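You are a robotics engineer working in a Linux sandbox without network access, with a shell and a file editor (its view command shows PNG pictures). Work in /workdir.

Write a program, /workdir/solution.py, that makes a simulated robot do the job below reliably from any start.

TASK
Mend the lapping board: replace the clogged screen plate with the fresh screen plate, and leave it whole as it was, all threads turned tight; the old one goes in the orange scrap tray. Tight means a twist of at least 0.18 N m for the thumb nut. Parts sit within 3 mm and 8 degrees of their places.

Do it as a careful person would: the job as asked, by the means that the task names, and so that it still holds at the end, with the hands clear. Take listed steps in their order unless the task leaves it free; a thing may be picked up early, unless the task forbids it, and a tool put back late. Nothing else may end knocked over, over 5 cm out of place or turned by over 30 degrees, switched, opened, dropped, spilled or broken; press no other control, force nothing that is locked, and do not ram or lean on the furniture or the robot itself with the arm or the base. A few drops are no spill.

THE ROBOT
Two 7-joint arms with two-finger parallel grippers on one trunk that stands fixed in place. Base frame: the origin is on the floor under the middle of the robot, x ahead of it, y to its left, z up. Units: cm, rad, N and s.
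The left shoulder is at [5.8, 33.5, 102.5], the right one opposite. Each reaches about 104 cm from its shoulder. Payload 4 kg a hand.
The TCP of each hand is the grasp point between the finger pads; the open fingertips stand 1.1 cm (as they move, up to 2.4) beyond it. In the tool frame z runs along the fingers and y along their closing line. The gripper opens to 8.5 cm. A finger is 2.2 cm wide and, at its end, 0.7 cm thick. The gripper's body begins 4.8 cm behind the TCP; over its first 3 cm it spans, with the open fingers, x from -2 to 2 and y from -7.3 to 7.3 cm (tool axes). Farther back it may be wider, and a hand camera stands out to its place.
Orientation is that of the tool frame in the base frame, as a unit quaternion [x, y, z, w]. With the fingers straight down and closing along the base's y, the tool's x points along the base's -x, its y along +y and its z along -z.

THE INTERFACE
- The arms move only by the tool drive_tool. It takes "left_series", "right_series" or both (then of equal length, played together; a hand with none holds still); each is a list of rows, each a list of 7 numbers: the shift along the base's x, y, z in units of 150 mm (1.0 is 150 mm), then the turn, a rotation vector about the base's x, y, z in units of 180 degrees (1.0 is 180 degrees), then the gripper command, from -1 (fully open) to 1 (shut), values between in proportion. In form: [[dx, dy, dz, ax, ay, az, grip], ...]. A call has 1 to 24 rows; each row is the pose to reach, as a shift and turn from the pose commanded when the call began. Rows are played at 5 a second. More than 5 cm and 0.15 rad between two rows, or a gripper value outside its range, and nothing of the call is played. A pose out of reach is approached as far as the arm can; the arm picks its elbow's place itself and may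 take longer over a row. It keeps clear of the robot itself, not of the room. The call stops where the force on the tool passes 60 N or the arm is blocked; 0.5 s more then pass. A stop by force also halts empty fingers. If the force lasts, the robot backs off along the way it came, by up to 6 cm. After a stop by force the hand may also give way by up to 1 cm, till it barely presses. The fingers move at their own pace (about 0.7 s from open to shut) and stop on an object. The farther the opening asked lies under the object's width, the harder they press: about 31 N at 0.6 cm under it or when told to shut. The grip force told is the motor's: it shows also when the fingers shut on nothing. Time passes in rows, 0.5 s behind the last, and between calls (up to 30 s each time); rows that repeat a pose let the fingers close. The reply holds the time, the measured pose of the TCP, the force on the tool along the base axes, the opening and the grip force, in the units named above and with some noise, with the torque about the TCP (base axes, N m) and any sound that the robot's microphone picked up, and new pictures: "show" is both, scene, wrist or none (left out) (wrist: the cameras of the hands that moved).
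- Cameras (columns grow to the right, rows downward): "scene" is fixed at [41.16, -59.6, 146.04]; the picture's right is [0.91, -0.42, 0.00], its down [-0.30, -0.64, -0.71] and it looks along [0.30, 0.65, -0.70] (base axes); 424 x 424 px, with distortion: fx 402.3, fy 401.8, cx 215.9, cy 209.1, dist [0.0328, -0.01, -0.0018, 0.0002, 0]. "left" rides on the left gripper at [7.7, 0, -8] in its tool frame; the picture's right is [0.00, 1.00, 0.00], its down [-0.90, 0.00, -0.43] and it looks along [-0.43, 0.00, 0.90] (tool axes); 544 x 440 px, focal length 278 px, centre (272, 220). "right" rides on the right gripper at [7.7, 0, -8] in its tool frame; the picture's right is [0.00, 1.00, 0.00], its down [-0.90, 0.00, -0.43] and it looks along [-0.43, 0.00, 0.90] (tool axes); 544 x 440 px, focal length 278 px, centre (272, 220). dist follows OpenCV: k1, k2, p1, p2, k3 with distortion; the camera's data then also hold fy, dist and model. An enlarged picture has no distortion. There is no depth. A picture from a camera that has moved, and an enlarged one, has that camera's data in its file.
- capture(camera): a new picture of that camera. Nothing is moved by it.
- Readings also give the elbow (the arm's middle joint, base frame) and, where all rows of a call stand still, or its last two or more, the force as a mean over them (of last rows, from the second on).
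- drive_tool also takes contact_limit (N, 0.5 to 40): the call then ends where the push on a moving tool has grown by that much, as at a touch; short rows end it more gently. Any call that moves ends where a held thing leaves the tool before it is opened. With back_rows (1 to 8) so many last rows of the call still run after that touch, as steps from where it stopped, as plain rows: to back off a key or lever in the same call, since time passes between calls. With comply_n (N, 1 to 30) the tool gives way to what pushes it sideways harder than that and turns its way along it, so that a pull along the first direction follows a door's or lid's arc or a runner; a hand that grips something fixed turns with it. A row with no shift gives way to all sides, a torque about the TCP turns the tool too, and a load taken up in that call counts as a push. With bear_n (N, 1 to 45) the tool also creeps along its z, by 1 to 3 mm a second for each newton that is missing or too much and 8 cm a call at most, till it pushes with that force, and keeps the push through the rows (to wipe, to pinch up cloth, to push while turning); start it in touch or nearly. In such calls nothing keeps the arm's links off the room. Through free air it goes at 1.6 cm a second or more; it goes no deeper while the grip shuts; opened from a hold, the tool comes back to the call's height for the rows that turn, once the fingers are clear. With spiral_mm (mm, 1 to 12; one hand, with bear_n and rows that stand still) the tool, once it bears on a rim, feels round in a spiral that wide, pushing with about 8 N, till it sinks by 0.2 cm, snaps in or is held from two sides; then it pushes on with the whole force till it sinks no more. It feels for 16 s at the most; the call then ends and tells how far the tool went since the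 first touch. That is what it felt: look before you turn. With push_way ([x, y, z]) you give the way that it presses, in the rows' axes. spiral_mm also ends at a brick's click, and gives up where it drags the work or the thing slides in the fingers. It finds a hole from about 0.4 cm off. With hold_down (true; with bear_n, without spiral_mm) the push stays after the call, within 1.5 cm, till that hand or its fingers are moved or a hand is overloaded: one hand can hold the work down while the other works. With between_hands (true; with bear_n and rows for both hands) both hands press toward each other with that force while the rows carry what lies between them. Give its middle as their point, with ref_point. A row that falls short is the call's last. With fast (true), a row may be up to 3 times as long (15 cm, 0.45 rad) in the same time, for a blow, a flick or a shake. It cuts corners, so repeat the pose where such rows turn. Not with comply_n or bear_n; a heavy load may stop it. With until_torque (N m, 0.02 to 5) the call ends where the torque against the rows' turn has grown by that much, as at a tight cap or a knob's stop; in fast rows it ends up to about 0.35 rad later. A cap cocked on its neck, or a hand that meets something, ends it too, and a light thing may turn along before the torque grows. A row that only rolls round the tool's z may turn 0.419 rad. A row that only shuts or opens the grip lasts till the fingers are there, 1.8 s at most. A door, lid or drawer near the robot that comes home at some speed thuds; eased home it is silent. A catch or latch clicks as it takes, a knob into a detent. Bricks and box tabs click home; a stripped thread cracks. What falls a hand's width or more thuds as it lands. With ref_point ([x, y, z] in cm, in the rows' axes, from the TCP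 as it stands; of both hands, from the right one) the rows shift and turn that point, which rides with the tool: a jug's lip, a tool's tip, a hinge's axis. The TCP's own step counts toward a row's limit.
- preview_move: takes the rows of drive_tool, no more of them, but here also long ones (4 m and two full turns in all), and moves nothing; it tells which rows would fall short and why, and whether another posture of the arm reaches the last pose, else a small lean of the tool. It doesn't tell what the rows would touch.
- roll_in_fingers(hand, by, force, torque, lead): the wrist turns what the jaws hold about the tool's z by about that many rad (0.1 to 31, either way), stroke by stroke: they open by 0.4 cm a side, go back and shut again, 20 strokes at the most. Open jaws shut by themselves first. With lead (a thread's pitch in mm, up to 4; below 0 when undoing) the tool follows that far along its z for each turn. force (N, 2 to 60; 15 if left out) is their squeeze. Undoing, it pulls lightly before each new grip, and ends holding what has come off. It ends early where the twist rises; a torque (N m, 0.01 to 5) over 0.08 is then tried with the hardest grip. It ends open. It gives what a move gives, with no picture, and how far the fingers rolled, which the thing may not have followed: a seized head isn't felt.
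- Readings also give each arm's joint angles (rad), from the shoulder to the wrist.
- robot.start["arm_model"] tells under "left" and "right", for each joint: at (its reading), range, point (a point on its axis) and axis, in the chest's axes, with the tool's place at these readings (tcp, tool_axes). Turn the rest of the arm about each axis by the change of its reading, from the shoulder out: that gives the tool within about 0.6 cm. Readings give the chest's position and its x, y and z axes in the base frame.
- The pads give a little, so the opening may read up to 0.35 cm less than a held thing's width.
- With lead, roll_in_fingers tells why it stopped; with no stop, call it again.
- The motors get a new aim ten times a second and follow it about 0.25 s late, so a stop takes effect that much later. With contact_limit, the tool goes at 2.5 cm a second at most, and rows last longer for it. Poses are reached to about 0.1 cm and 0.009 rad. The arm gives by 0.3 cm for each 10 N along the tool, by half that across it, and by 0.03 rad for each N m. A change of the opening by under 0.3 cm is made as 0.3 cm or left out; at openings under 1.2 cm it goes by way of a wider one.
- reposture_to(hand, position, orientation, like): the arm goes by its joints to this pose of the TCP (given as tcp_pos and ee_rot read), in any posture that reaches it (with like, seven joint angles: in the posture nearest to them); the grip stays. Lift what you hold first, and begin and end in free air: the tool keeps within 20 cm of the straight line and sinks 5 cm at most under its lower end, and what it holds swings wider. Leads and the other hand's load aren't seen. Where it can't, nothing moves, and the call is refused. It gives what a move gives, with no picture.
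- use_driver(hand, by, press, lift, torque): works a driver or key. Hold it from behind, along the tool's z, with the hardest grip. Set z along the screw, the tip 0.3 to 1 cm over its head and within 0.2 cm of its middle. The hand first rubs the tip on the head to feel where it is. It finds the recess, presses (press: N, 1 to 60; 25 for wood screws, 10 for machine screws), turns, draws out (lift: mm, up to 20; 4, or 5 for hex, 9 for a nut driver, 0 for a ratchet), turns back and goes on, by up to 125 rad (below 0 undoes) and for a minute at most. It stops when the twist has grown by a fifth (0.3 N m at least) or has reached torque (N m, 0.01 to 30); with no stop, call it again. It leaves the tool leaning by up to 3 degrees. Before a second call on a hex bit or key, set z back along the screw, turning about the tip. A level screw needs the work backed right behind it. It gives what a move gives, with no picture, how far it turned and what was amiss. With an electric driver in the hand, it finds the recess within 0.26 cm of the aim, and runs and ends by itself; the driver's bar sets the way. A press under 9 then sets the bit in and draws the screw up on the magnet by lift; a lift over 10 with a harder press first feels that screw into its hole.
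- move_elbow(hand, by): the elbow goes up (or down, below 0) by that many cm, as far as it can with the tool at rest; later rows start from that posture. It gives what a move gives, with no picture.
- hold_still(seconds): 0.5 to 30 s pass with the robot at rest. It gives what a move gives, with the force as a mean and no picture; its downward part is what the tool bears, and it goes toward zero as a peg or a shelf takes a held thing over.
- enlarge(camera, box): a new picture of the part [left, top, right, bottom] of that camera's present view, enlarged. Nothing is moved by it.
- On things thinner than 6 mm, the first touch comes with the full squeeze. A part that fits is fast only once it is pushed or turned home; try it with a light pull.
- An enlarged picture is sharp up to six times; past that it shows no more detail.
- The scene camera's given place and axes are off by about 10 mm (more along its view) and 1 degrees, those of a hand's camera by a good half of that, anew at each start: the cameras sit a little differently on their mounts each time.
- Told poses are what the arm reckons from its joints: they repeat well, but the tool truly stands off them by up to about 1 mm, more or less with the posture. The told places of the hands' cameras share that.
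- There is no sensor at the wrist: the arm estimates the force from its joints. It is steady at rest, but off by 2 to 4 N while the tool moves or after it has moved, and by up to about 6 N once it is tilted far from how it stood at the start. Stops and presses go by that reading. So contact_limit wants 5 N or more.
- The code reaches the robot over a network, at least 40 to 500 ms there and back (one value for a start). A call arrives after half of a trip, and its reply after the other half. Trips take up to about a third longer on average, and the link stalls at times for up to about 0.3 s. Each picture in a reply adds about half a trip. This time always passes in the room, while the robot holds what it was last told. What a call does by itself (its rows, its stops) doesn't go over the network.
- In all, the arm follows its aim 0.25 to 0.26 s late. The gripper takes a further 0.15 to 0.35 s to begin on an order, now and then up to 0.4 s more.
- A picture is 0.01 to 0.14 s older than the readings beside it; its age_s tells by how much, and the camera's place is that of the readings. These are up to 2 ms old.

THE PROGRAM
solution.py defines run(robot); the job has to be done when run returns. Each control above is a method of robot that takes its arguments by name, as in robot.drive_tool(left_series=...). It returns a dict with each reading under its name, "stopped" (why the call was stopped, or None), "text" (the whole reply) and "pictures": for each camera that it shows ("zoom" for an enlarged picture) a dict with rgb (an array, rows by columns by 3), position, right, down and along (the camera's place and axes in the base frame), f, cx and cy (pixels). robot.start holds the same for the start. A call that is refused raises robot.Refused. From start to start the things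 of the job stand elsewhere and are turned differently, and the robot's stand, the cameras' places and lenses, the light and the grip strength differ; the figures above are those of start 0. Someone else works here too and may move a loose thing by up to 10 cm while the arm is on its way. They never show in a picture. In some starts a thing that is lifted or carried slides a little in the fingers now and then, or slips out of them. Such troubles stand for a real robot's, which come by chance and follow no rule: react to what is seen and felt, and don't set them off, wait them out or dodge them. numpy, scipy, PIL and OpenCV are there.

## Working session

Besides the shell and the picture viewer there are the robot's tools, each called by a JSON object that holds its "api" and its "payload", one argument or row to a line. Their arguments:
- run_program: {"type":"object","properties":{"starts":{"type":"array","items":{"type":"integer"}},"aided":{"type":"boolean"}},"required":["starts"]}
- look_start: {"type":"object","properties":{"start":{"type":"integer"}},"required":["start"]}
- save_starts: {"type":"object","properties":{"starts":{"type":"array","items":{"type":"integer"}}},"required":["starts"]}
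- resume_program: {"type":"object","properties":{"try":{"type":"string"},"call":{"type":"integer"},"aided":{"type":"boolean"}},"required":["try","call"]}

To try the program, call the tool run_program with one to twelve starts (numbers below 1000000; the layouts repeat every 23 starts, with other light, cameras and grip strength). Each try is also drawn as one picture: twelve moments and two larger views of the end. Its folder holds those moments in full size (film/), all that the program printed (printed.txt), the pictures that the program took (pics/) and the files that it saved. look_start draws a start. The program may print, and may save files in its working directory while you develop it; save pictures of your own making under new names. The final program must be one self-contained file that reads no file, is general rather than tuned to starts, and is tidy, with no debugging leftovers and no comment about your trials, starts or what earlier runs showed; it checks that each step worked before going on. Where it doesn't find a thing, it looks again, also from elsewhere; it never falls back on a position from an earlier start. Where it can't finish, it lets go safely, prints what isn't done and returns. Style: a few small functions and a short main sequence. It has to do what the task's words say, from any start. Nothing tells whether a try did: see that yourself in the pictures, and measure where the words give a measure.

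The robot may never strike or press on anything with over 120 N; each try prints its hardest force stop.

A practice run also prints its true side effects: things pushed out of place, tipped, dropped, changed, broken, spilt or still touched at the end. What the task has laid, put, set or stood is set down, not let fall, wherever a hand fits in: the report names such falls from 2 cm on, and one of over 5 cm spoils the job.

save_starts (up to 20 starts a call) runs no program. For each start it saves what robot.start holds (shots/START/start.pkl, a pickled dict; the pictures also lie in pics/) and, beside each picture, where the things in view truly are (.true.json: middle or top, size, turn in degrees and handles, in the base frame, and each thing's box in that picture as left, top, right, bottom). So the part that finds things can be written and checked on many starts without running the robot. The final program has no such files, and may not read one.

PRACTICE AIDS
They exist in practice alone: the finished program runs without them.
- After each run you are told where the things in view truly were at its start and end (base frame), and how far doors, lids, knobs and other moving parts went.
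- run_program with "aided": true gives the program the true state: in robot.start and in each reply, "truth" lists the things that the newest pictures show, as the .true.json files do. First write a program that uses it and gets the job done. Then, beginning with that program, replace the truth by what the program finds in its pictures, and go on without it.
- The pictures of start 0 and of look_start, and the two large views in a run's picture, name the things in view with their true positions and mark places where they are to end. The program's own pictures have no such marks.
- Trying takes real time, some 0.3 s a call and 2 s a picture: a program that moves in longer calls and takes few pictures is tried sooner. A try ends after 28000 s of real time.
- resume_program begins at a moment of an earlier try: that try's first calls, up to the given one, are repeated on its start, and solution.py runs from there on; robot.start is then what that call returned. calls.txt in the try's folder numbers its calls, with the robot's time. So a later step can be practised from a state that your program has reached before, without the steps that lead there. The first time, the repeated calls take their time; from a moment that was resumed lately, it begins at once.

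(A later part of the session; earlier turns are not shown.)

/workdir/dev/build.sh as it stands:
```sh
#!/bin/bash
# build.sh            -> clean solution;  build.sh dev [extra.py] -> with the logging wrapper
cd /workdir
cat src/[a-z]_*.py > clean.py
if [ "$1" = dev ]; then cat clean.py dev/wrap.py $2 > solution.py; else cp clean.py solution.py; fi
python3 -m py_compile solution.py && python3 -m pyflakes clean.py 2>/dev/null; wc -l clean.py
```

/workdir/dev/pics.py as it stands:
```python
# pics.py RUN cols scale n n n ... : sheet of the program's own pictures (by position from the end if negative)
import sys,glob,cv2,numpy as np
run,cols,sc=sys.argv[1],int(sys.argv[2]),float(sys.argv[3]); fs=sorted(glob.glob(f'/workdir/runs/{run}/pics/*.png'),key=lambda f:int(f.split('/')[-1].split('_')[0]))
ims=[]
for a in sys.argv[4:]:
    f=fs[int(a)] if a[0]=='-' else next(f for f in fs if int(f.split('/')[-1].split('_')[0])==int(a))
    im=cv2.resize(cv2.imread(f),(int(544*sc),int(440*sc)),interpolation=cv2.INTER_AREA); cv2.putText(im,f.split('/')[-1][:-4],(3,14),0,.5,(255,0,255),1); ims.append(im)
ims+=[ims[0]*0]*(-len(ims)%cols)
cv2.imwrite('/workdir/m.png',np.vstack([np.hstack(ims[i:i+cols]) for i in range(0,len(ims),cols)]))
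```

View /workdir/m.png

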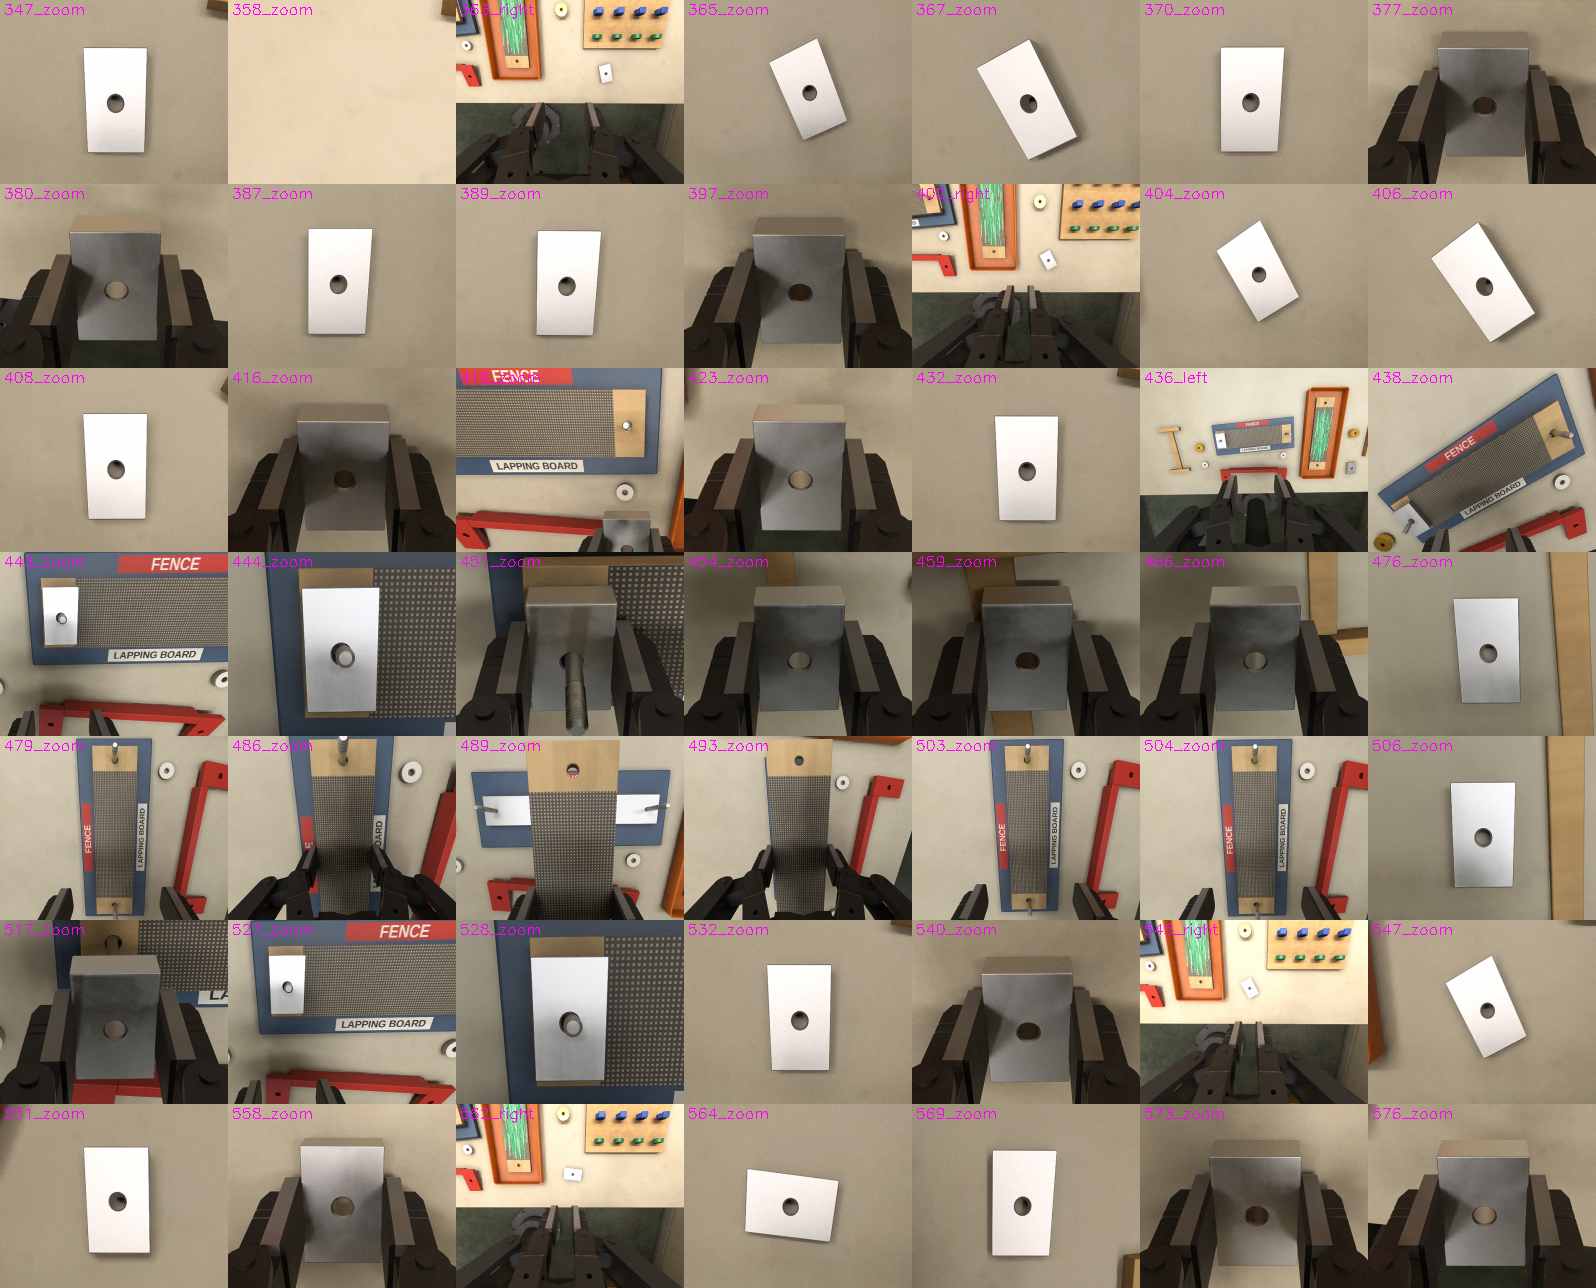

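```bash
cd /workdir; dev/build.sh; awk 'length>120' solution.py; diff clean_039.py solution.py; cp solution.py clean_044.py; rm -rf src_044; cp -r src src_044
```

```text
1378 clean.py
372,373c372,376
<     for roll, aslant in ((0, False), (0, True), (-0.3, True), (0.3, True), (-0.6, True), (0.6, True)):
<         at = guess @ pose(roll=roll)
---
>     rolled = [guess @ pose(roll=roll) for roll in (0, -0.3, 0.3, -0.6, 0.6)]
>     on_a_stud = [pose((*guess[:2, 3], STUD_TIP - 1.3), yaw_of(guess), slope) for slope in (-0.2, 0.2) if shape.long]
>     body = np.vstack([shape.edges[:, :3], (0, shape.grip.y, -shape.size[2])])
>     for at in (guess, *rolled, *on_a_stud):
>         aslant = at is not guess
377c380
<         possible = at[2, 2] > 0.65 and apply(at, (0, shape.grip.y, -shape.size[2]))[2] > TABLE - 0.5
---
>         possible = at[2, 2] > 0.65 and apply(at, body)[:, 2].min() > TABLE - 0.6
632c635
<         self.study_load()
---
>         self.study_load(sideways=not self.load.shape.long)
637a641,646
>     def hangs_up(self):
>         """Start a long load over the studs; gives whether it stops, or tilts as it does with one end on a tip."""
>         gap = self.feel_to((self.at - self.load.at)[2, 3] + STUD_TIP - 0.3, 5)
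>         self.study_load(sideways=False)
>         return gap > 0.35 or abs(self.load.at[2, 0]) > 0.04
> 
640,641c649,653
<         for aside in feelers:
<             gap = self.feel_to(self.hover(shifted(goal, aside))[2, 3], 5, beyond=0.9)
---
>         for aside in (np.eye(4), *feelers):
>             target = self.hover(goal @ aside)
>             if feelers and self.load.shape.long and self.hangs_up():
>                 continue
>             gap = self.feel_to(target[2, 3], 5, beyond=0.9)
733,734c745,749
<     def study_load(self):
<         """See how the load lies in the fingers; the sight of a small part only tells whether it has slid."""
---
>     def study_load(self, sideways=True):
>         """See how the load lies in the fingers; the sight of a small part only tells whether it has slid.
> 
>         The sides of a long part are not to be measured against a background of edges that run along with them.
>         """
736,737c751,752
<         for span in ((0.8, 0.1, 0.5, 0, 0.15, 0.02), (2.0, 0.1, 1.2, 0, 0.5, 0.02)):
<             seen = self.sight(thing, span)
---
>         for x, z, pitch in ((0.8, 0.5, 0.15), (2.0, 1.2, 0.5)):
>             seen = self.sight(thing, (x, 0.1 * sideways, z, 0, pitch, 0.02 * sideways))
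749,752c764,766
< FEELERS = np.array([(0, 0, 0)] + [(radius * np.cos(hour * PI / 6), radius * np.sin(hour * PI / 6), 0)
<                                   for radius, hours in ((0.16, (0, 6, 2, 8, 4, 10)),
<                                                         (0.3, (1, 7, 3, 9, 5, 11, 0, 6, 2, 8, 4, 10)))
<                                   for hour in hours])
---
> FEELERS = [pose((radius * np.cos(hour * PI / 6), radius * np.sin(hour * PI / 6), 0))
>            for radius, hours in ((0.16, (0, 6, 2, 8, 4, 10)), (0.3, (1, 7, 3, 9, 5, 11, 0, 6, 2, 8, 4, 10)))
>            for hour in hours]
761a776,780
> def swings_about(stud):
>     """Small turns of a long part about one stud, by which its other hole may find the other stud."""
>     return [stud.seat @ pose(yaw=yaw) @ inv(stud.seat) for yaw in (0.013, -0.013)]
> 
> 
1121a1141
>             thing.lost = True
1126c1146
<     def set_down(self, hand, goal, slack, feelers=FEELERS[:1], nudge=None):
---
>     def set_down(self, hand, goal, slack, feelers=(), nudge=None):
1130c1150
<         hand.lower(goal, slack, feelers @ goal[:3, :3].T)
---
>         hand.lower(goal, slack, feelers)
1217a1238
>             hand.study_load()
1224c1245,1246
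<         self.set_down(hand, shifted(self.board.at @ part.seat, above * UP), slack, FEELERS, outward)
---
>         feelers = swings_about(stud) + FEELERS[:6] if part.shape.long else FEELERS
>         self.set_down(hand, shifted(self.board.at @ part.seat, above * UP), slack, feelers, outward)
```

{"api": "run_program", "payload": {
  "starts": [229,230,231,232,233,234,235,236,237,238,239,240]
}}

```text
start 229: the program ran to its end; ended at 1358 s after 589 calls; force stops 0; side effects: none; picture: runs/044_start229/film.png
truly, at the start (base frame, cm): lapping board middle [66.8, 9.1, 77.5], turned -107.0 degrees; fresh screen plate middle [68.8, 28.6, 75.6], turned -18.0 degrees; guide fence middle [66.8, 9.1, 78.0], turned -107.0 degrees; screen clamp middle [69.8, 18.7, 77.6], turned -107.0 degrees; nylon collar middle [69.8, 18.7, 79.4], turned -107.0 degrees; screen clamp middle [63.8, -0.4, 77.6], turned -107.0 degrees; nylon collar middle [63.8, -0.4, 79.4], turned -107.0 degrees; thumb nut middle [69.8, 18.7, 80.5], turned -107.0 degrees; thumb nut middle [63.8, -0.4, 80.5], turned -107.0 degrees; clogged screen plate middle [66.8, 9.1, 76.6], turned -107.0 degrees; orange scrap tray top [69.5, -20.0, 74.4], turned -90.0 degrees; scrap tray middle [69.5, -20.0, 75.4], turned -90.0 degrees; plate rest middle [68.8, 28.6, 74.6], turned -108.0 degrees; wax band pattern middle [64.9, -38.7, 76.3], turned -90.0 degrees; wax signet pattern middle [69.5, -38.7, 76.4], turned -90.0 degrees; wax band pattern middle [64.9, -42.9, 76.3], turned -90.0 degrees
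truly, at the end (base frame, cm): lapping board middle [66.8, 9.1, 77.5], turned -107.0 degrees; fresh screen plate middle [66.9, 9.1, 76.6], turned -108.0 degrees; guide fence middle [66.8, 9.1, 78.0], turned -107.0 degrees; screen clamp middle [69.8, 18.7, 77.6], turned -107.0 degrees; nylon collar middle [69.8, 18.7, 79.4], turned -107.0 degrees; screen clamp middle [63.8, -0.5, 77.6], turned -108.0 degrees; nylon collar middle [63.9, -0.4, 79.4], turned -120.0 degrees; thumb nut middle [69.8, 18.7, 80.5], turned 36.0 degrees; thumb nut middle [63.8, -0.4, 80.5], turned 22.0 degrees; clogged screen plate middle [69.6, -20.1, 74.8], turned -180.0 degrees; orange scrap tray top [69.5, -20.0, 74.4], turned -90.0 degrees; wax band pattern middle [64.9, -42.9, 76.3], turned -90.0 degrees; wax band pattern middle [64.9, -38.7, 76.3], turned -90.0 degrees; wax band pattern middle [64.9, -47.1, 76.3], turned -90.0 degrees; wax band pattern middle [64.9, -51.3, 76.3], turned -90.0 degrees; wax signet pattern middle [69.5, -42.9, 76.4], turned -90.0 degrees
Trying again: the screen clamp has left the fingers.
Trying again: the screen clamp has left the fingers.
Trying again: the fingers have not got the nylon collar.
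Trying again: the nylon collar was not where it was expected.
The board is mended.

start 230: the program ran to its end; ended at 1233 s after 551 calls; force stops 0; side effects: none; picture: runs/044_start230/film.png
truly, at the start (base frame, cm): lapping board middle [65.9, 7.6, 77.5], turned -106.0 degrees; fresh screen plate middle [71.6, 25.6, 75.6], turned -18.0 degrees; guide fence middle [65.9, 7.6, 78.0], turned -106.0 degrees; screen clamp middle [68.7, 17.2, 77.6], turned -106.0 degrees; nylon collar middle [68.7, 17.2, 79.4], turned -106.0 degrees; screen clamp middle [63.1, -2.0, 77.6], turned -106.0 degrees; nylon collar middle [63.1, -2.0, 79.4], turned -106.0 degrees; thumb nut middle [68.7, 17.2, 80.5], turned -106.0 degrees; thumb nut middle [63.1, -2.0, 80.5], turned -106.0 degrees; clogged screen plate middle [65.9, 7.6, 76.6], turned -106.0 degrees; orange scrap tray top [72.6, -21.3, 74.4], turned 62.0 degrees; plate rest middle [71.6, 25.6, 74.6], turned -108.0 degrees; scrap tray middle [72.6, -21.3, 75.4], turned 62.0 degrees
truly, at the end (base frame, cm): lapping board middle [65.9, 7.6, 77.5], turned -106.0 degrees; fresh screen plate middle [66.0, 7.5, 76.6], turned -106.0 degrees; guide fence middle [65.9, 7.6, 78.0], turned -106.0 degrees; screen clamp middle [68.7, 17.2, 77.6], turned 73.0 degrees; nylon collar middle [68.7, 17.1, 79.4], turned -93.0 degrees; screen clamp middle [63.1, -2.1, 77.6], turned -107.0 degrees; nylon collar middle [63.2, -2.1, 79.4], turned -105.0 degrees; thumb nut middle [68.7, 17.2, 80.5], turned 30.0 degrees; thumb nut middle [63.1, -2.0, 80.5], turned 30.0 degrees; clogged screen plate middle [72.6, -21.3, 74.8], turned 152.0 degrees; orange scrap tray top [72.7, -21.3, 74.4], turned 62.0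 degrees; wax band pattern middle [64.9, -48.7, 76.3], turned -90.0 degrees; wax signet pattern middle [69.5, -48.7, 76.4], turned -90.0 degrees; wax signet pattern middle [69.5, -52.9, 76.4], turned -90.0 degrees; pattern block middle [69.5, -55.0, 74.8], turned -90.0 degrees; wax bezel pattern middle [74.1, -48.7, 76.6], turned -90.0 degrees
Trying again: the screen clamp has left the fingers.
Trying again: the guide fence has left the fingers.
The board is mended.

start 231: the program ran to its end; ended at 1265 s after 545 calls; force stops 0; side effects: none; picture: runs/044_start231/film.png
truly, at the start (base frame, cm): lapping board middle [67.9, 8.7, 77.5], turned -84.0 degrees; fresh screen plate middle [68.7, 27.4, 75.6], turned 3.0 degrees; guide fence middle [67.9, 8.7, 78.0], turned -84.0 degrees; screen clamp middle [66.9, 18.6, 77.6], turned -84.0 degrees; nylon collar middle [66.9, 18.6, 79.4], turned -84.0 degrees; screen clamp middle [68.9, -1.3, 77.6], turned -84.0 degrees; nylon collar middle [68.9, -1.3, 79.4], turned -84.0 degrees; thumb nut middle [66.9, 18.6, 80.5], turned -84.0 degrees; thumb nut middle [68.9, -1.3, 80.5], turned -84.0 degrees; clogged screen plate middle [67.9, 8.7, 76.6], turned -84.0 degrees; orange scrap tray top [74.5, -25.0, 74.4], turned -90.0 degrees; scrap tray middle [74.5, -25.0, 75.4], turned -90.0 degrees; wax band pattern middle [69.9, -43.7, 76.3], turned -90.0 degrees; wax signet pattern middle [74.5, -43.7, 76.4], turned -90.0 degrees; plate rest middle [68.7, 27.4, 74.6], turned -87.0 degrees; wax band pattern middle [69.9, -47.9, 76.3], turned -90.0 degrees
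truly, at the end (base frame, cm): lapping board middle [67.7, 8.6, 77.5], turned -85.0 degrees; fresh screen plate middle [67.7, 8.6, 76.6], turned -86.0 degrees; guide fence middle [67.7, 8.6, 78.0], turned -85.0 degrees; screen clamp middle [66.8, 18.6, 77.6], turned -85.0 degrees; nylon collar middle [66.9, 18.6, 79.4], turned -92.0 degrees; screen clamp middle [68.5, -1.4, 77.6], turned -85.0 degrees; nylon collar middle [68.5, -1.3, 79.4], turned -96.0 degrees; thumb nut middle [66.9, 18.6, 80.5], turned 28.0 degrees; thumb nut middle [68.5, -1.4, 80.5], turned 57.0 degrees; clogged screen plate middle [74.6, -25.1, 74.8], turned -180.0 degrees; orange scrap tray top [74.5, -25.0, 74.4], turned -90.0 degrees; wax band pattern middle [69.9, -43.7, 76.3], turned -90.0 degrees; wax band pattern middle [69.9, -47.9, 76.3], turned -90.0 degrees; plate rest middle [68.8, 27.5, 74.6], turned -87.0 degrees; wax signet pattern middle [74.5, -43.7, 76.4], turned -90.0 degrees; wax signet pattern middle [74.5, -47.9, 76.4], turned -90.0 degrees
The board is mended.

start 232: the program ran to its end; ended at 1331 s after 577 calls; force stops 0; side effects: none; picture: runs/044_start232/film.png
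truly, at the start (base frame, cm): lapping board middle [72.3, 12.7, 77.5], turned -108.0 degrees; fresh screen plate middle [78.9, 38.9, 75.6], turned -18.0 degrees; guide fence middle [72.3, 12.7, 78.0], turned -108.0 degrees; screen clamp middle [75.4, 22.2, 77.6], turned -108.0 degrees; nylon collar middle [75.4, 22.2, 79.4], turned -108.0 degrees; screen clamp middle [69.1, 3.2, 77.6], turned -108.0 degrees; nylon collar middle [69.1, 3.2, 79.4], turned -108.0 degrees; thumb nut middle [75.4, 22.2, 80.5], turned -108.0 degrees; thumb nut middle [69.1, 3.2, 80.5], turned -108.0 degrees; clogged screen plate middle [72.3, 12.7, 76.6], turned -108.0 degrees; orange scrap tray top [69.5, -15.0, 74.4], turned -90.0 degrees; wax band pattern middle [64.9, -33.7, 76.3], turned -90.0 degrees; wax signet pattern middle [69.5, -33.7, 76.4], turned -90.0 degrees; wax band pattern middle [64.9, -37.9, 76.3], turned -90.0 degrees; scrap tray middle [69.5, -15.0, 75.4], turned -90.0 degrees; wax signet pattern middle [69.5, -37.9, 76.4], turned -90.0 degrees
truly, at the end (base frame, cm): lapping board middle [72.3, 12.7, 77.5], turned -108.0 degrees; fresh screen plate middle [72.3, 12.6, 76.6], turned 71.0 degrees; guide fence middle [72.4, 12.7, 78.0], turned -108.0 degrees; screen clamp middle [75.5, 22.2, 77.6], turned -108.0 degrees; nylon collar middle [75.4, 22.1, 79.4], turned -87.0 degrees; thumb nut middle [75.5, 22.2, 80.5], turned 35.0 degrees; thumb nut middle [69.1, 3.2, 80.5], turned -115.0 degrees; clogged screen plate middle [69.2, -15.0, 74.8], turned 180.0 degrees; orange scrap tray top [69.5, -15.0, 74.4], turned -90.0 degrees; wax band pattern middle [64.9, -42.1, 76.3], turned -90.0 degrees; wax band pattern middle [64.9, -37.9, 76.3], turned -90.0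 degrees; wax band pattern middle [64.9, -46.3, 76.3], turned -90.0 degrees; wax band pattern middle [64.9, -33.7, 76.3], turned -90.0 degrees; wax signet pattern middle [69.5, -42.1, 76.4], turned -90.0 degrees; wax signet pattern middle [69.5, -37.9, 76.4], turned -90.0 degrees; wax signet pattern middle [69.5, -46.3, 76.4], turned -90.0 degrees
Trying again: the thumb nut has left the fingers.
The board is mended.

start 233: the program ran to its end; ended at 1345 s after 503 calls; force stops 0; side effects: none; picture: runs/044_start233/film.png
truly, at the start (base frame, cm): lapping board middle [67.7, 7.4, 77.5], turned -102.0 degrees; fresh screen plate middle [71.5, 34.2, 75.6], turned -12.0 degrees; guide fence middle [67.7, 7.4, 78.0], turned -102.0 degrees; screen clamp middle [69.9, 17.2, 77.6], turned -102.0 degrees; nylon collar middle [69.9, 17.2, 79.4], turned -102.0 degrees; screen clamp middle [65.6, -2.3, 77.6], turned -102.0 degrees; nylon collar middle [65.6, -2.3, 79.4], turned -102.0 degrees; thumb nut middle [69.9, 17.2, 80.5], turned -102.0 degrees; thumb nut middle [65.6, -2.3, 80.5], turned -102.0 degrees; clogged screen plate middle [67.7, 7.4, 76.6], turned -102.0 degrees; orange scrap tray top [69.5, -20.0, 74.4], turned -90.0 degrees; scrap tray middle [69.5, -20.0, 75.4], turned -90.0 degrees; wax band pattern middle [64.9, -38.7, 76.3], turned -90.0 degrees; wax signet pattern middle [69.5, -38.7, 76.4], turned -90.0 degrees; wax band pattern middle [64.9, -42.9, 76.3], turned -90.0 degrees; wax bezel pattern middle [74.1, -38.7, 76.6], turned -90.0 degrees
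truly, at the end (base frame, cm): lapping board middle [67.7, 7.4, 77.5], turned -102.0 degrees; fresh screen plate middle [67.7, 7.4, 76.6], turned -102.0 degrees; guide fence middle [67.7, 7.4, 78.0], turned -102.0 degrees; screen clamp middle [69.8, 17.3, 77.6], turned -103.0 degrees; nylon collar middle [69.8, 17.2, 79.4], turned -134.0 degrees; screen clamp middle [65.6, -2.4, 77.6], turned -103.0 degrees; nylon collar middle [65.5, -2.3, 79.4], turned -98.0 degrees; thumb nut middle [69.9, 17.2, 80.5], turned -4.0 degrees; thumb nut middle [65.6, -2.3, 80.5], turned -23.0 degrees; clogged screen plate middle [69.4, -20.1, 74.8], turned 180.0 degrees; orange scrap tray top [69.5, -20.0, 74.4], turned -90.0 degrees; plate rest middle [71.7, 34.3, 74.6], turned -102.0 degrees; scrap tray middle [69.5, -20.0, 75.4], turned -90.0 degrees
The board is mended.

start 234: the program ran to its end; ended at 1356 s after 587 calls; force stops 0; side effects: none; picture: runs/044_start234/film.png
truly, at the start (base frame, cm): lapping board middle [73.1, 12.6, 77.5], turned -91.0 degrees; fresh screen plate middle [65.9, 30.4, 75.6], turned 3.0 degrees; guide fence middle [73.1, 12.6, 78.0], turned -91.0 degrees; screen clamp middle [73.4, 22.6, 77.6], turned -91.0 degrees; nylon collar middle [73.4, 22.6, 79.4], turned -91.0 degrees; screen clamp middle [72.8, 2.6, 77.6], turned -91.0 degrees; nylon collar middle [72.8, 2.6, 79.4], turned -91.0 degrees; thumb nut middle [73.4, 22.6, 80.5], turned -91.0 degrees; thumb nut middle [72.8, 2.6, 80.5], turned -91.0 degrees; clogged screen plate middle [73.1, 12.6, 76.6], turned -91.0 degrees; orange scrap tray top [69.5, -20.0, 74.4], turned -90.0 degrees; scrap tray middle [69.5, -20.0, 75.4], turned -90.0 degrees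; plate rest middle [65.9, 30.4, 74.6], turned -87.0 degrees; wax band pattern middle [64.9, -38.7, 76.3], turned -90.0 degrees; wax signet pattern middle [69.5, -38.7, 76.4], turned -90.0 degrees; wax band pattern middle [64.9, -42.9, 76.3], turned -90.0 degrees
truly, at the end (base frame, cm): lapping board middle [71.0, 12.6, 77.5], turned -101.0 degrees; fresh screen plate middle [70.9, 12.6, 76.6], turned 78.0 degrees; guide fence middle [70.9, 12.6, 78.0], turned -101.0 degrees; screen clamp middle [73.0, 22.5, 77.6], turned -102.0 degrees; nylon collar middle [73.0, 22.4, 79.4], turned -94.0 degrees; screen clamp middle [69.0, 2.7, 77.6], turned -102.0 degrees; nylon collar middle [69.0, 2.8, 79.4], turned -94.0 degrees; thumb nut middle [72.9, 22.4, 80.5], turned -8.0 degrees; thumb nut middle [69.0, 2.8, 80.5], turned -3.0 degrees; clogged screen plate middle [69.2, -20.1, 74.8], turned -1.0 degrees; orange scrap tray top [69.5, -20.1, 74.4], turned -90.0 degrees; wax band pattern middle [64.9, -38.7, 76.3], turned -90.0 degrees; wax signet pattern middle [69.5, -42.9, 76.4], turned -90.0 degrees; wax signet pattern middle [69.5, -38.7, 76.4], turned -90.0 degrees; wax signet pattern middle [69.5, -47.1, 76.4], turned -90.0 degrees; plate rest middle [66.0, 30.4, 74.6], turned -87.0 degrees
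Trying again: the clogged screen plate has left the fingers.
Trying again: the fresh screen plate has left the fingers.
Trying again: the guide fence has left the fingers.
The board is mended.

start 235: the program ran to its end; ended at 1176 s after 526 calls; force stops 0; side effects: none; picture: runs/044_start235/film.png
truly, at the start (base frame, cm): lapping board middle [67.8, -2.3, 77.5], turned -95.0 degrees; fresh screen plate middle [68.4, 24.8, 75.6], turned -5.0 degrees; guide fence middle [67.8, -2.3, 78.0], turned -95.0 degrees; screen clamp middle [68.8, 7.7, 77.6], turned -95.0 degrees; nylon collar middle [68.8, 7.7, 79.4], turned -95.0 degrees; screen clamp middle [66.9, -12.2, 77.6], turned -95.0 degrees; nylon collar middle [66.9, -12.2, 79.4], turned -95.0 degrees; thumb nut middle [68.8, 7.7, 80.5], turned -95.0 degrees; thumb nut middle [66.9, -12.2, 80.5], turned -95.0 degrees; clogged screen plate middle [67.8, -2.3, 76.6], turned -95.0 degrees; orange scrap tray top [69.5, -30.0, 74.4], turned -90.0 degrees; plate rest middle [68.4, 24.8, 74.6], turned -95.0 degrees; scrap tray middle [69.5, -30.0, 75.4], turned -90.0 degrees; wax band pattern middle [64.9, -48.7, 76.3], turned -90.0 degrees; wax signet pattern middle [69.5, -48.7, 76.4], turned -90.0 degrees; wax band pattern middle [64.9, -52.9, 76.3], turned -90.0 degrees
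truly, at the end (base frame, cm): lapping board middle [67.8, -2.3, 77.5], turned -95.0 degrees; fresh screen plate middle [67.9, -2.4, 76.6], turned -95.0 degrees; guide fence middle [67.9, -2.3, 78.0], turned -95.0 degrees; screen clamp middle [68.7, 7.8, 77.6], turned -96.0 degrees; nylon collar middle [68.8, 7.6, 79.4], turned -86.0 degrees; screen clamp middle [66.9, -12.3, 77.6], turned -95.0 degrees; nylon collar middle [66.9, -12.2, 79.4], turned -95.0 degrees; thumb nut middle [68.8, 7.7, 80.5], turned 60.0 degrees; thumb nut middle [66.9, -12.2, 80.5], turned 46.0 degrees; clogged screen plate middle [69.1, -30.0, 74.8], turned 0.0 degrees; orange scrap tray top [69.6, -30.0, 74.4], turned -90.0 degrees; wax band pattern middle [64.9, -48.7, 76.3], turned -90.0 degrees; wax band pattern middle [64.9, -52.9, 76.3], turned -90.0 degrees; wax signet pattern middle [69.5, -48.7, 76.4], turned -90.0 degrees; wax signet pattern middle [69.5, -52.9, 76.4], turned -90.0 degrees; wax signet pattern middle [69.5, -57.1, 76.4], turned -90.0 degrees
The board is mended.

start 236: the program ran to its end; ended at 1400 s after 575 calls; force stops 0; side effects: none; picture: runs/044_start236/film.png
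truly, at the start (base frame, cm): lapping board middle [62.1, 8.2, 77.5], turned -103.0 degrees; fresh screen plate middle [66.4, 34.9, 75.6], turned -13.0 degrees; guide fence middle [62.1, 8.2, 78.0], turned -103.0 degrees; screen clamp middle [64.4, 17.9, 77.6], turned -103.0 degrees; nylon collar middle [64.4, 17.9, 79.4], turned -103.0 degrees; screen clamp middle [59.7, -1.6, 77.6], turned -103.0 degrees; nylon collar middle [59.7, -1.6, 79.4], turned -103.0 degrees; thumb nut middle [64.4, 17.9, 80.5], turned -103.0 degrees; thumb nut middle [59.7, -1.6, 80.5], turned -103.0 degrees; clogged screen plate middle [62.1, 8.2, 76.6], turned -103.0 degrees; orange scrap tray top [69.5, -15.0, 74.4], turned -90.0 degrees; wax band pattern middle [64.9, -33.7, 76.3], turned -90.0 degrees; scrap tray middle [69.5, -15.0, 75.4], turned -90.0 degrees; wax signet pattern middle [69.5, -33.7, 76.4], turned -90.0 degrees; wax band pattern middle [64.9, -37.9, 76.3], turned -90.0 degrees; wax signet pattern middle [69.5, -37.9, 76.4], turned -90.0 degrees
truly, at the end (base frame, cm): lapping board middle [62.1, 8.2, 77.5], turned -104.0 degrees; fresh screen plate middle [62.1, 8.1, 76.6], turned -104.0 degrees; guide fence middle [62.0, 8.1, 78.0], turned -103.0 degrees; screen clamp middle [64.4, 18.0, 77.6], turned -103.0 degrees; nylon collar middle [64.4, 17.9, 79.4], turned -104.0 degrees; screen clamp middle [59.7, -1.6, 77.6], turned -103.0 degrees; nylon collar middle [59.8, -1.5, 79.4], turned -84.0 degrees; thumb nut middle [64.4, 17.9, 80.5], turned 47.0 degrees; thumb nut middle [59.7, -1.6, 80.5], turned 31.0 degrees; clogged screen plate middle [69.4, -15.0, 74.8], turned 0.0 degrees; orange scrap tray top [69.6, -15.0, 74.4], turned -90.0 degrees; wax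 band pattern middle [64.9, -37.9, 76.3], turned -90.0 degrees; wax band pattern middle [64.9, -33.7, 76.3], turned -90.0 degrees; wax signet pattern middle [69.5, -42.1, 76.4], turned -90.0 degrees; wax signet pattern middle [69.5, -37.9, 76.4], turned -90.0 degrees; plate rest middle [66.5, 34.8, 74.6], turned -104.0 degrees
Trying again: the thumb nut has left the fingers.
Trying again: the thumb nut has left the fingers.
The board is mended.

start 237: the program ran to its end; ended at 1217 s after 508 calls; force stops 0; side effects: none; picture: runs/044_start237/film.png
truly, at the start (base frame, cm): lapping board middle [68.0, 19.8, 77.5], turned -100.0 degrees; fresh screen plate middle [75.8, 38.0, 75.6], turned -10.0 degrees; guide fence middle [68.0, 19.8, 78.0], turned -100.0 degrees; screen clamp middle [69.8, 29.6, 77.6], turned -100.0 degrees; nylon collar middle [69.8, 29.6, 79.4], turned -100.0 degrees; screen clamp middle [66.3, 9.9, 77.6], turned -100.0 degrees; nylon collar middle [66.3, 9.9, 79.4], turned -100.0 degrees; thumb nut middle [69.8, 29.6, 80.5], turned -100.0 degrees; thumb nut middle [66.3, 9.9, 80.5], turned -100.0 degrees; clogged screen plate middle [68.0, 19.8, 76.6], turned -100.0 degrees; orange scrap tray top [73.2, -9.1, 74.4], turned 83.0 degrees; scrap tray middle [73.2, -9.1, 75.4], turned 83.0 degrees; wax band pattern middle [64.9, -38.7, 76.3], turned -90.0 degrees; wax signet pattern middle [69.5, -38.7, 76.4], turned -90.0 degrees; wax band pattern middle [64.9, -42.9, 76.3], turned -90.0 degrees; wax bezel pattern middle [74.1, -38.7, 76.6], turned -90.0 degrees
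truly, at the end (base frame, cm): lapping board middle [68.0, 19.8, 77.5], turned -100.0 degrees; fresh screen plate middle [68.1, 19.8, 76.6], turned -100.0 degrees; guide fence middle [68.0, 19.7, 78.0], turned -100.0 degrees; screen clamp middle [69.8, 29.7, 77.6], turned -100.0 degrees; nylon collar middle [69.8, 29.6, 79.4], turned -70.0 degrees; screen clamp middle [66.3, 9.9, 77.6], turned -100.0 degrees; nylon collar middle [66.3, 10.0, 79.4], turned -99.0 degrees; thumb nut middle [69.8, 29.6, 80.5], turned -2.0 degrees; thumb nut middle [66.3, 10.0, 80.5], turned 52.0 degrees; clogged screen plate middle [73.7, -9.1, 74.8], turned -7.0 degrees; orange scrap tray top [73.2, -9.2, 74.4], turned 83.0 degrees; wax signet pattern middle [69.5, -38.7, 76.4], turned -90.0 degrees; pattern block middle [69.5, -45.0, 74.8], turned -90.0 degrees; wax bezel pattern middle [74.1, -38.7, 76.6], turned -90.0 degrees; plate rest middle [75.8, 38.1, 74.6], turned -100.0 degrees
The board is mended.

start 238: the program ran to its end; ended at 1361 s after 616 calls; force stops 0; side effects: none; picture: runs/044_start238/film.png
truly, at the start (base frame, cm): lapping board middle [58.8, 6.4, 77.5], turned -94.0 degrees; fresh screen plate middle [63.9, 25.4, 75.6], turned -3.0 degrees; guide fence middle [58.8, 6.4, 78.0], turned -94.0 degrees; screen clamp middle [59.5, 16.4, 77.6], turned -94.0 degrees; nylon collar middle [59.5, 16.4, 79.4], turned -94.0 degrees; screen clamp middle [58.1, -3.6, 77.6], turned -94.0 degrees; nylon collar middle [58.1, -3.6, 79.4], turned -94.0 degrees; thumb nut middle [59.5, 16.4, 80.5], turned -94.0 degrees; thumb nut middle [58.1, -3.6, 80.5], turned -94.0 degrees; clogged screen plate middle [58.8, 6.4, 76.6], turned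 -94.0 degrees; orange scrap tray top [69.5, -20.0, 74.4], turned -90.0 degrees; scrap tray middle [69.5, -20.0, 75.4], turned -90.0 degrees; plate rest middle [63.9, 25.4, 74.6], turned -93.0 degrees; wax band pattern middle [64.9, -38.7, 76.3], turned -90.0 degrees
truly, at the end (base frame, cm): lapping board middle [58.8, 6.4, 77.5], turned -94.0 degrees; fresh screen plate middle [58.7, 6.4, 76.6], turned -94.0 degrees; guide fence middle [58.8, 6.4, 78.0], turned -94.0 degrees; screen clamp middle [59.5, 16.5, 77.6], turned -93.0 degrees; nylon collar middle [59.5, 16.4, 79.4], turned -92.0 degrees; screen clamp middle [58.1, -3.6, 77.6], turned -95.0 degrees; nylon collar middle [58.2, -3.6, 79.4], turned -94.0 degrees; thumb nut middle [59.4, 16.4, 80.5], turned 6.0 degrees; thumb nut middle [58.1, -3.6, 80.5], turned 3.0 degrees; clogged screen plate middle [69.1, -20.0, 74.8], turned 180.0 degrees; orange scrap tray top [69.5, -20.0, 74.4], turned -90.0 degrees; wax band pattern middle [64.9, -42.9, 76.3], turned -90.0 degrees; wax band pattern middle [64.9, -38.7, 76.3], turned -90.0 degrees; wax band pattern middle [64.9, -47.1, 76.3], turned -90.0 degrees; wax band pattern middle [64.9, -51.3, 76.3], turned -90.0 degrees; wax signet pattern middle [69.5, -42.9, 76.4], turned -90.0 degrees
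Trying again: the screen clamp has left the fingers.
Trying again: the clogged screen plate has left the fingers.
Trying again: the fingers have not got the screen clamp.
Trying again: the screen clamp was not where it was expected.
Trying again: the thumb nut has left the fingers.
The board is mended.

start 239: the program ran to its end; ended at 1349 s after 533 calls; force stops 0; side effects: none; picture: runs/044_start239/film.png
truly, at the start (base frame, cm): lapping board middle [69.8, -2.7, 77.5], turned -96.0 degrees; fresh screen plate middle [70.7, 24.3, 75.6], turned -6.0 degrees; guide fence middle [69.8, -2.7, 78.0], turned -96.0 degrees; screen clamp middle [70.9, 7.2, 77.6], turned -96.0 degrees; nylon collar middle [70.9, 7.2, 79.4], turned -96.0 degrees; screen clamp middle [68.8, -12.7, 77.6], turned -96.0 degrees; nylon collar middle [68.8, -12.7, 79.4], turned -96.0 degrees; thumb nut middle [70.9, 7.2, 80.5], turned -96.0 degrees; thumb nut middle [68.8, -12.7, 80.5], turned -96.0 degrees; clogged screen plate middle [69.8, -2.7, 76.6], turned -96.0 degrees; orange scrap tray top [69.5, -25.0, 74.4], turned -90.0 degrees; scrap tray middle [69.5, -25.0, 75.4], turned -90.0 degrees; wax band pattern middle [64.9, -43.7, 76.3], turned -90.0 degrees; wax signet pattern middle [69.5, -43.7, 76.4], turned -90.0 degrees; wax band pattern middle [64.9, -47.9, 76.3], turned -90.0 degrees; wax signet pattern middle [69.5, -47.9, 76.4], turned -90.0 degrees
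truly, at the end (base frame, cm): lapping board middle [69.8, -2.7, 77.5], turned -96.0 degrees; fresh screen plate middle [69.9, -2.8, 76.6], turned -96.0 degrees; guide fence middle [69.9, -2.8, 78.0], turned -96.0 degrees; screen clamp middle [70.9, 7.3, 77.6], turned -97.0 degrees; nylon collar middle [70.9, 7.2, 79.4], turned -87.0 degrees; screen clamp middle [68.7, -12.7, 77.6], turned -96.0 degrees; nylon collar middle [68.8, -12.7, 79.4], turned -90.0 degrees; thumb nut middle [70.9, 7.2, 80.5], turned 8.0 degrees; thumb nut middle [68.8, -12.7, 80.5], turned -6.0 degrees; clogged screen plate middle [69.6, -25.0, 74.8], turned 180.0 degrees; orange scrap tray top [69.6, -25.0, 74.4], turned -90.0 degrees; wax band pattern middle [64.9, -43.7, 76.3], turned -90.0 degrees; wax band pattern middle [64.9, -47.9, 76.3], turned -90.0 degrees; wax band pattern middle [64.9, -52.1, 76.3], turned -90.0 degrees; wax band pattern middle [64.9, -56.3, 76.3], turned -90.0 degrees; wax signet pattern middle [69.5, -43.7, 76.4], turned -90.0 degrees
The board is mended.

start 240: the program ran to its end; ended at 1440 s after 607 calls; force stops 0; side effects: none; picture: runs/044_start240/film.png
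truly, at the start (base frame, cm): lapping board middle [69.4, -5.6, 77.5], turned -104.0 degrees; fresh screen plate middle [74.0, 21.0, 75.6], turned -14.0 degrees; guide fence middle [69.4, -5.6, 78.0], turned -104.0 degrees; screen clamp middle [71.8, 4.1, 77.6], turned -104.0 degrees; nylon collar middle [71.8, 4.1, 79.4], turned -104.0 degrees; screen clamp middle [67.0, -15.3, 77.6], turned -104.0 degrees; nylon collar middle [67.0, -15.3, 79.4], turned -104.0 degrees; thumb nut middle [71.8, 4.1, 80.5], turned -104.0 degrees; thumb nut middle [67.0, -15.3, 80.5], turned -104.0 degrees; clogged screen plate middle [69.4, -5.6, 76.6], turned -104.0 degrees; orange scrap tray top [74.5, -30.0, 74.4], turned -90.0 degrees; plate rest middle [74.0, 21.0, 74.6], turned -104.0 degrees
truly, at the end (base frame, cm): lapping board middle [68.4, -5.2, 77.5], turned -98.0 degrees; fresh screen plate middle [68.4, -5.2, 76.6], turned -98.0 degrees; guide fence middle [68.3, -5.2, 78.0], turned -98.0 degrees; screen clamp middle [69.9, 4.8, 77.6], turned -98.0 degrees; nylon collar middle [69.8, 4.8, 79.4], turned -91.0 degrees; screen clamp middle [66.9, -15.1, 77.6], turned -99.0 degrees; nylon collar middle [66.9, -15.1, 79.4], turned -94.0 degrees; thumb nut middle [69.8, 4.7, 80.5], turned 54.0 degrees; thumb nut middle [60.4, -12.0, 75.5], turned -105.0 degrees; clogged screen plate middle [74.6, -30.1, 74.8], turned -180.0 degrees; wax band pattern middle [69.9, -48.7, 76.3], turned -90.0 degrees; wax signet pattern middle [74.5, -48.7, 76.4], turned -90.0 degrees; wax signet pattern middle [74.5, -52.9, 76.4], turned -90.0 degrees; wax signet pattern middle [74.5, -57.1, 76.4], turned -90.0 degrees; scrap tray middle [74.5, -30.0, 75.4], turned -90.0 degrees;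 pattern block middle [74.5, -55.0, 74.8], turned -90.0 degrees
Trying again: the nylon collar has left the fingers.
Trying again: the fingers have not got the thumb nut.
Trying again: the thumb nut was not where it was expected.
Trying again: the thumb nut has left the fingers.
Not finished: the thumb nut is nowhere to be seen. Not on the board: thumb nut.
```

```bash
cd /workdir
ls runs/044_start240/pics | grep png | sed 's/.png//; s/_zoom//' | tail -42 | tr '\n' ' '; python3 dev/pics.py 044_start240 4 0.7 $(ls runs/044_start240/pics | grep -E '(left|right).png' | tail -12 | cut -c1-3 | sed 's/^0*//' | tr '\n' ' ')
```

```text
546 547 551 558 561 562 563 565 574 575 578 585 590_right 592 594 596 598 601_right 603 605_right 607 609 611 613 615_right 617 619 624_left 626 628 632_right 636_left 640_right 642 644 647 649 651 653 657_left 659 661 
```

View /workdir/m.png

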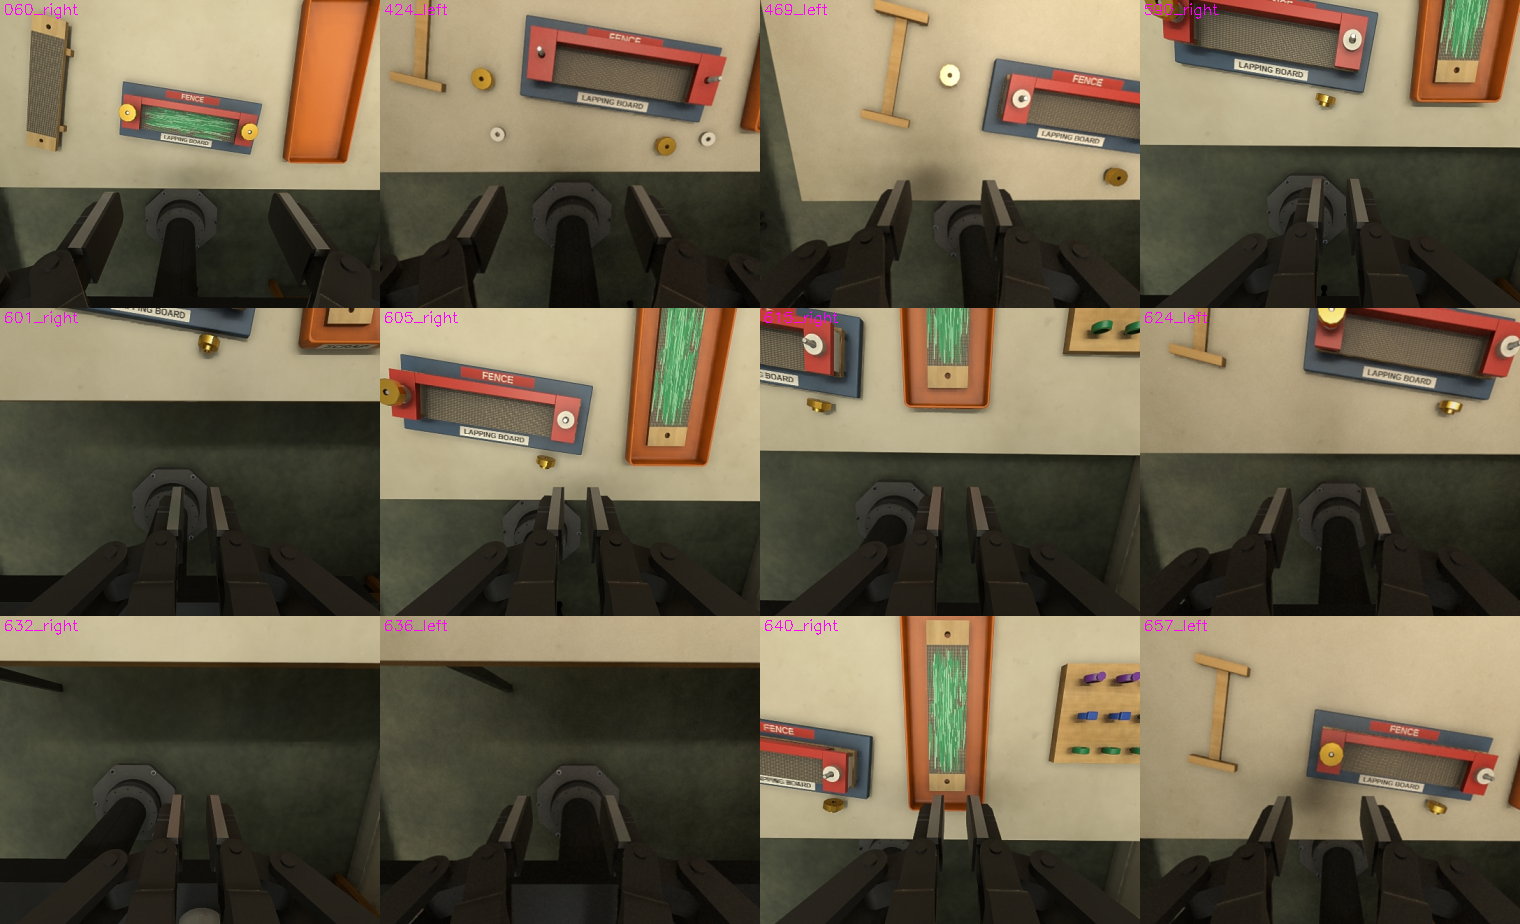

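```bash
cd /workdir; python3 dev/pics.py 044_start240 5 0.55 578 585 592 594 596 598 603 607 609 611 613 617 619 626 628; cp m.png m1.png; tail -75 runs/044_start240/calls.txt | head -14; grep -n "LIES\|proper" src/*.py | cut -c1-150
```

```text
533 1202.0 s drive_tool
534 1203.3 s drive_tool
535 1204.8 s drive_tool
536 1206.7 s drive_tool
537 1206.9 s capture
538 1209.6 s drive_tool
539 1209.8 s enlarge
540 1211.8 s drive_tool
541 1212.1 s enlarge
542 1227.1 s drive_tool
543 1227.3 s enlarge
544 1229.3 s drive_tool
545 1229.5 s enlarge
546 1247.9 s drive_tool
src/b_shapes.py:52:    proper: np.ndarray = None   # of a part that has tumbled: the frame that it has when it lies the right way up
src/b_shapes.py:116:                                         ring(1.41, -0.6, side=True)], grip=NUT.grip, proper=pose(-1.5 * UP, pitch=PI))
src/b_shapes.py:120:                         FENCE.tints, FENCE.grip, proper=pose(-1.9 * UP, pitch=PI))
src/b_shapes.py:125:                      proper=pose((0, 3.15, 1.6), roll=-PI / 2))
src/b_shapes.py:126:LIES = {NUT: (NUT, OVERTURNED_NUT), FENCE: (FENCE, OVERTURNED_FENCE, FENCE_ON_EDGE)}
src/e_job.py:36:    return product(LIES.get(thing.kind, [thing.kind]), poses)
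src/e_job.py:66:    """The grasp by its proper top for the giver's load: away from its fingers or across them, easy on the wrist."""
src/e_job.py:68:        taker = giver.hold @ thing.shape.proper @ grasp
src/e_job.py:228:        for shape in LIES.get(thing.kind, [thing.kind]):
src/e_job.py:400:        """Pass a part that has tumbled to the other hand, which takes it by its proper top; gives that hand."""
src/e_job.py:403:        meeting = meeting_poses(giver, giver.hold @ thing.shape.proper @ grasp)
src/e_job.py:410:            target = thing.at @ thing.shape.proper @ grasp
```

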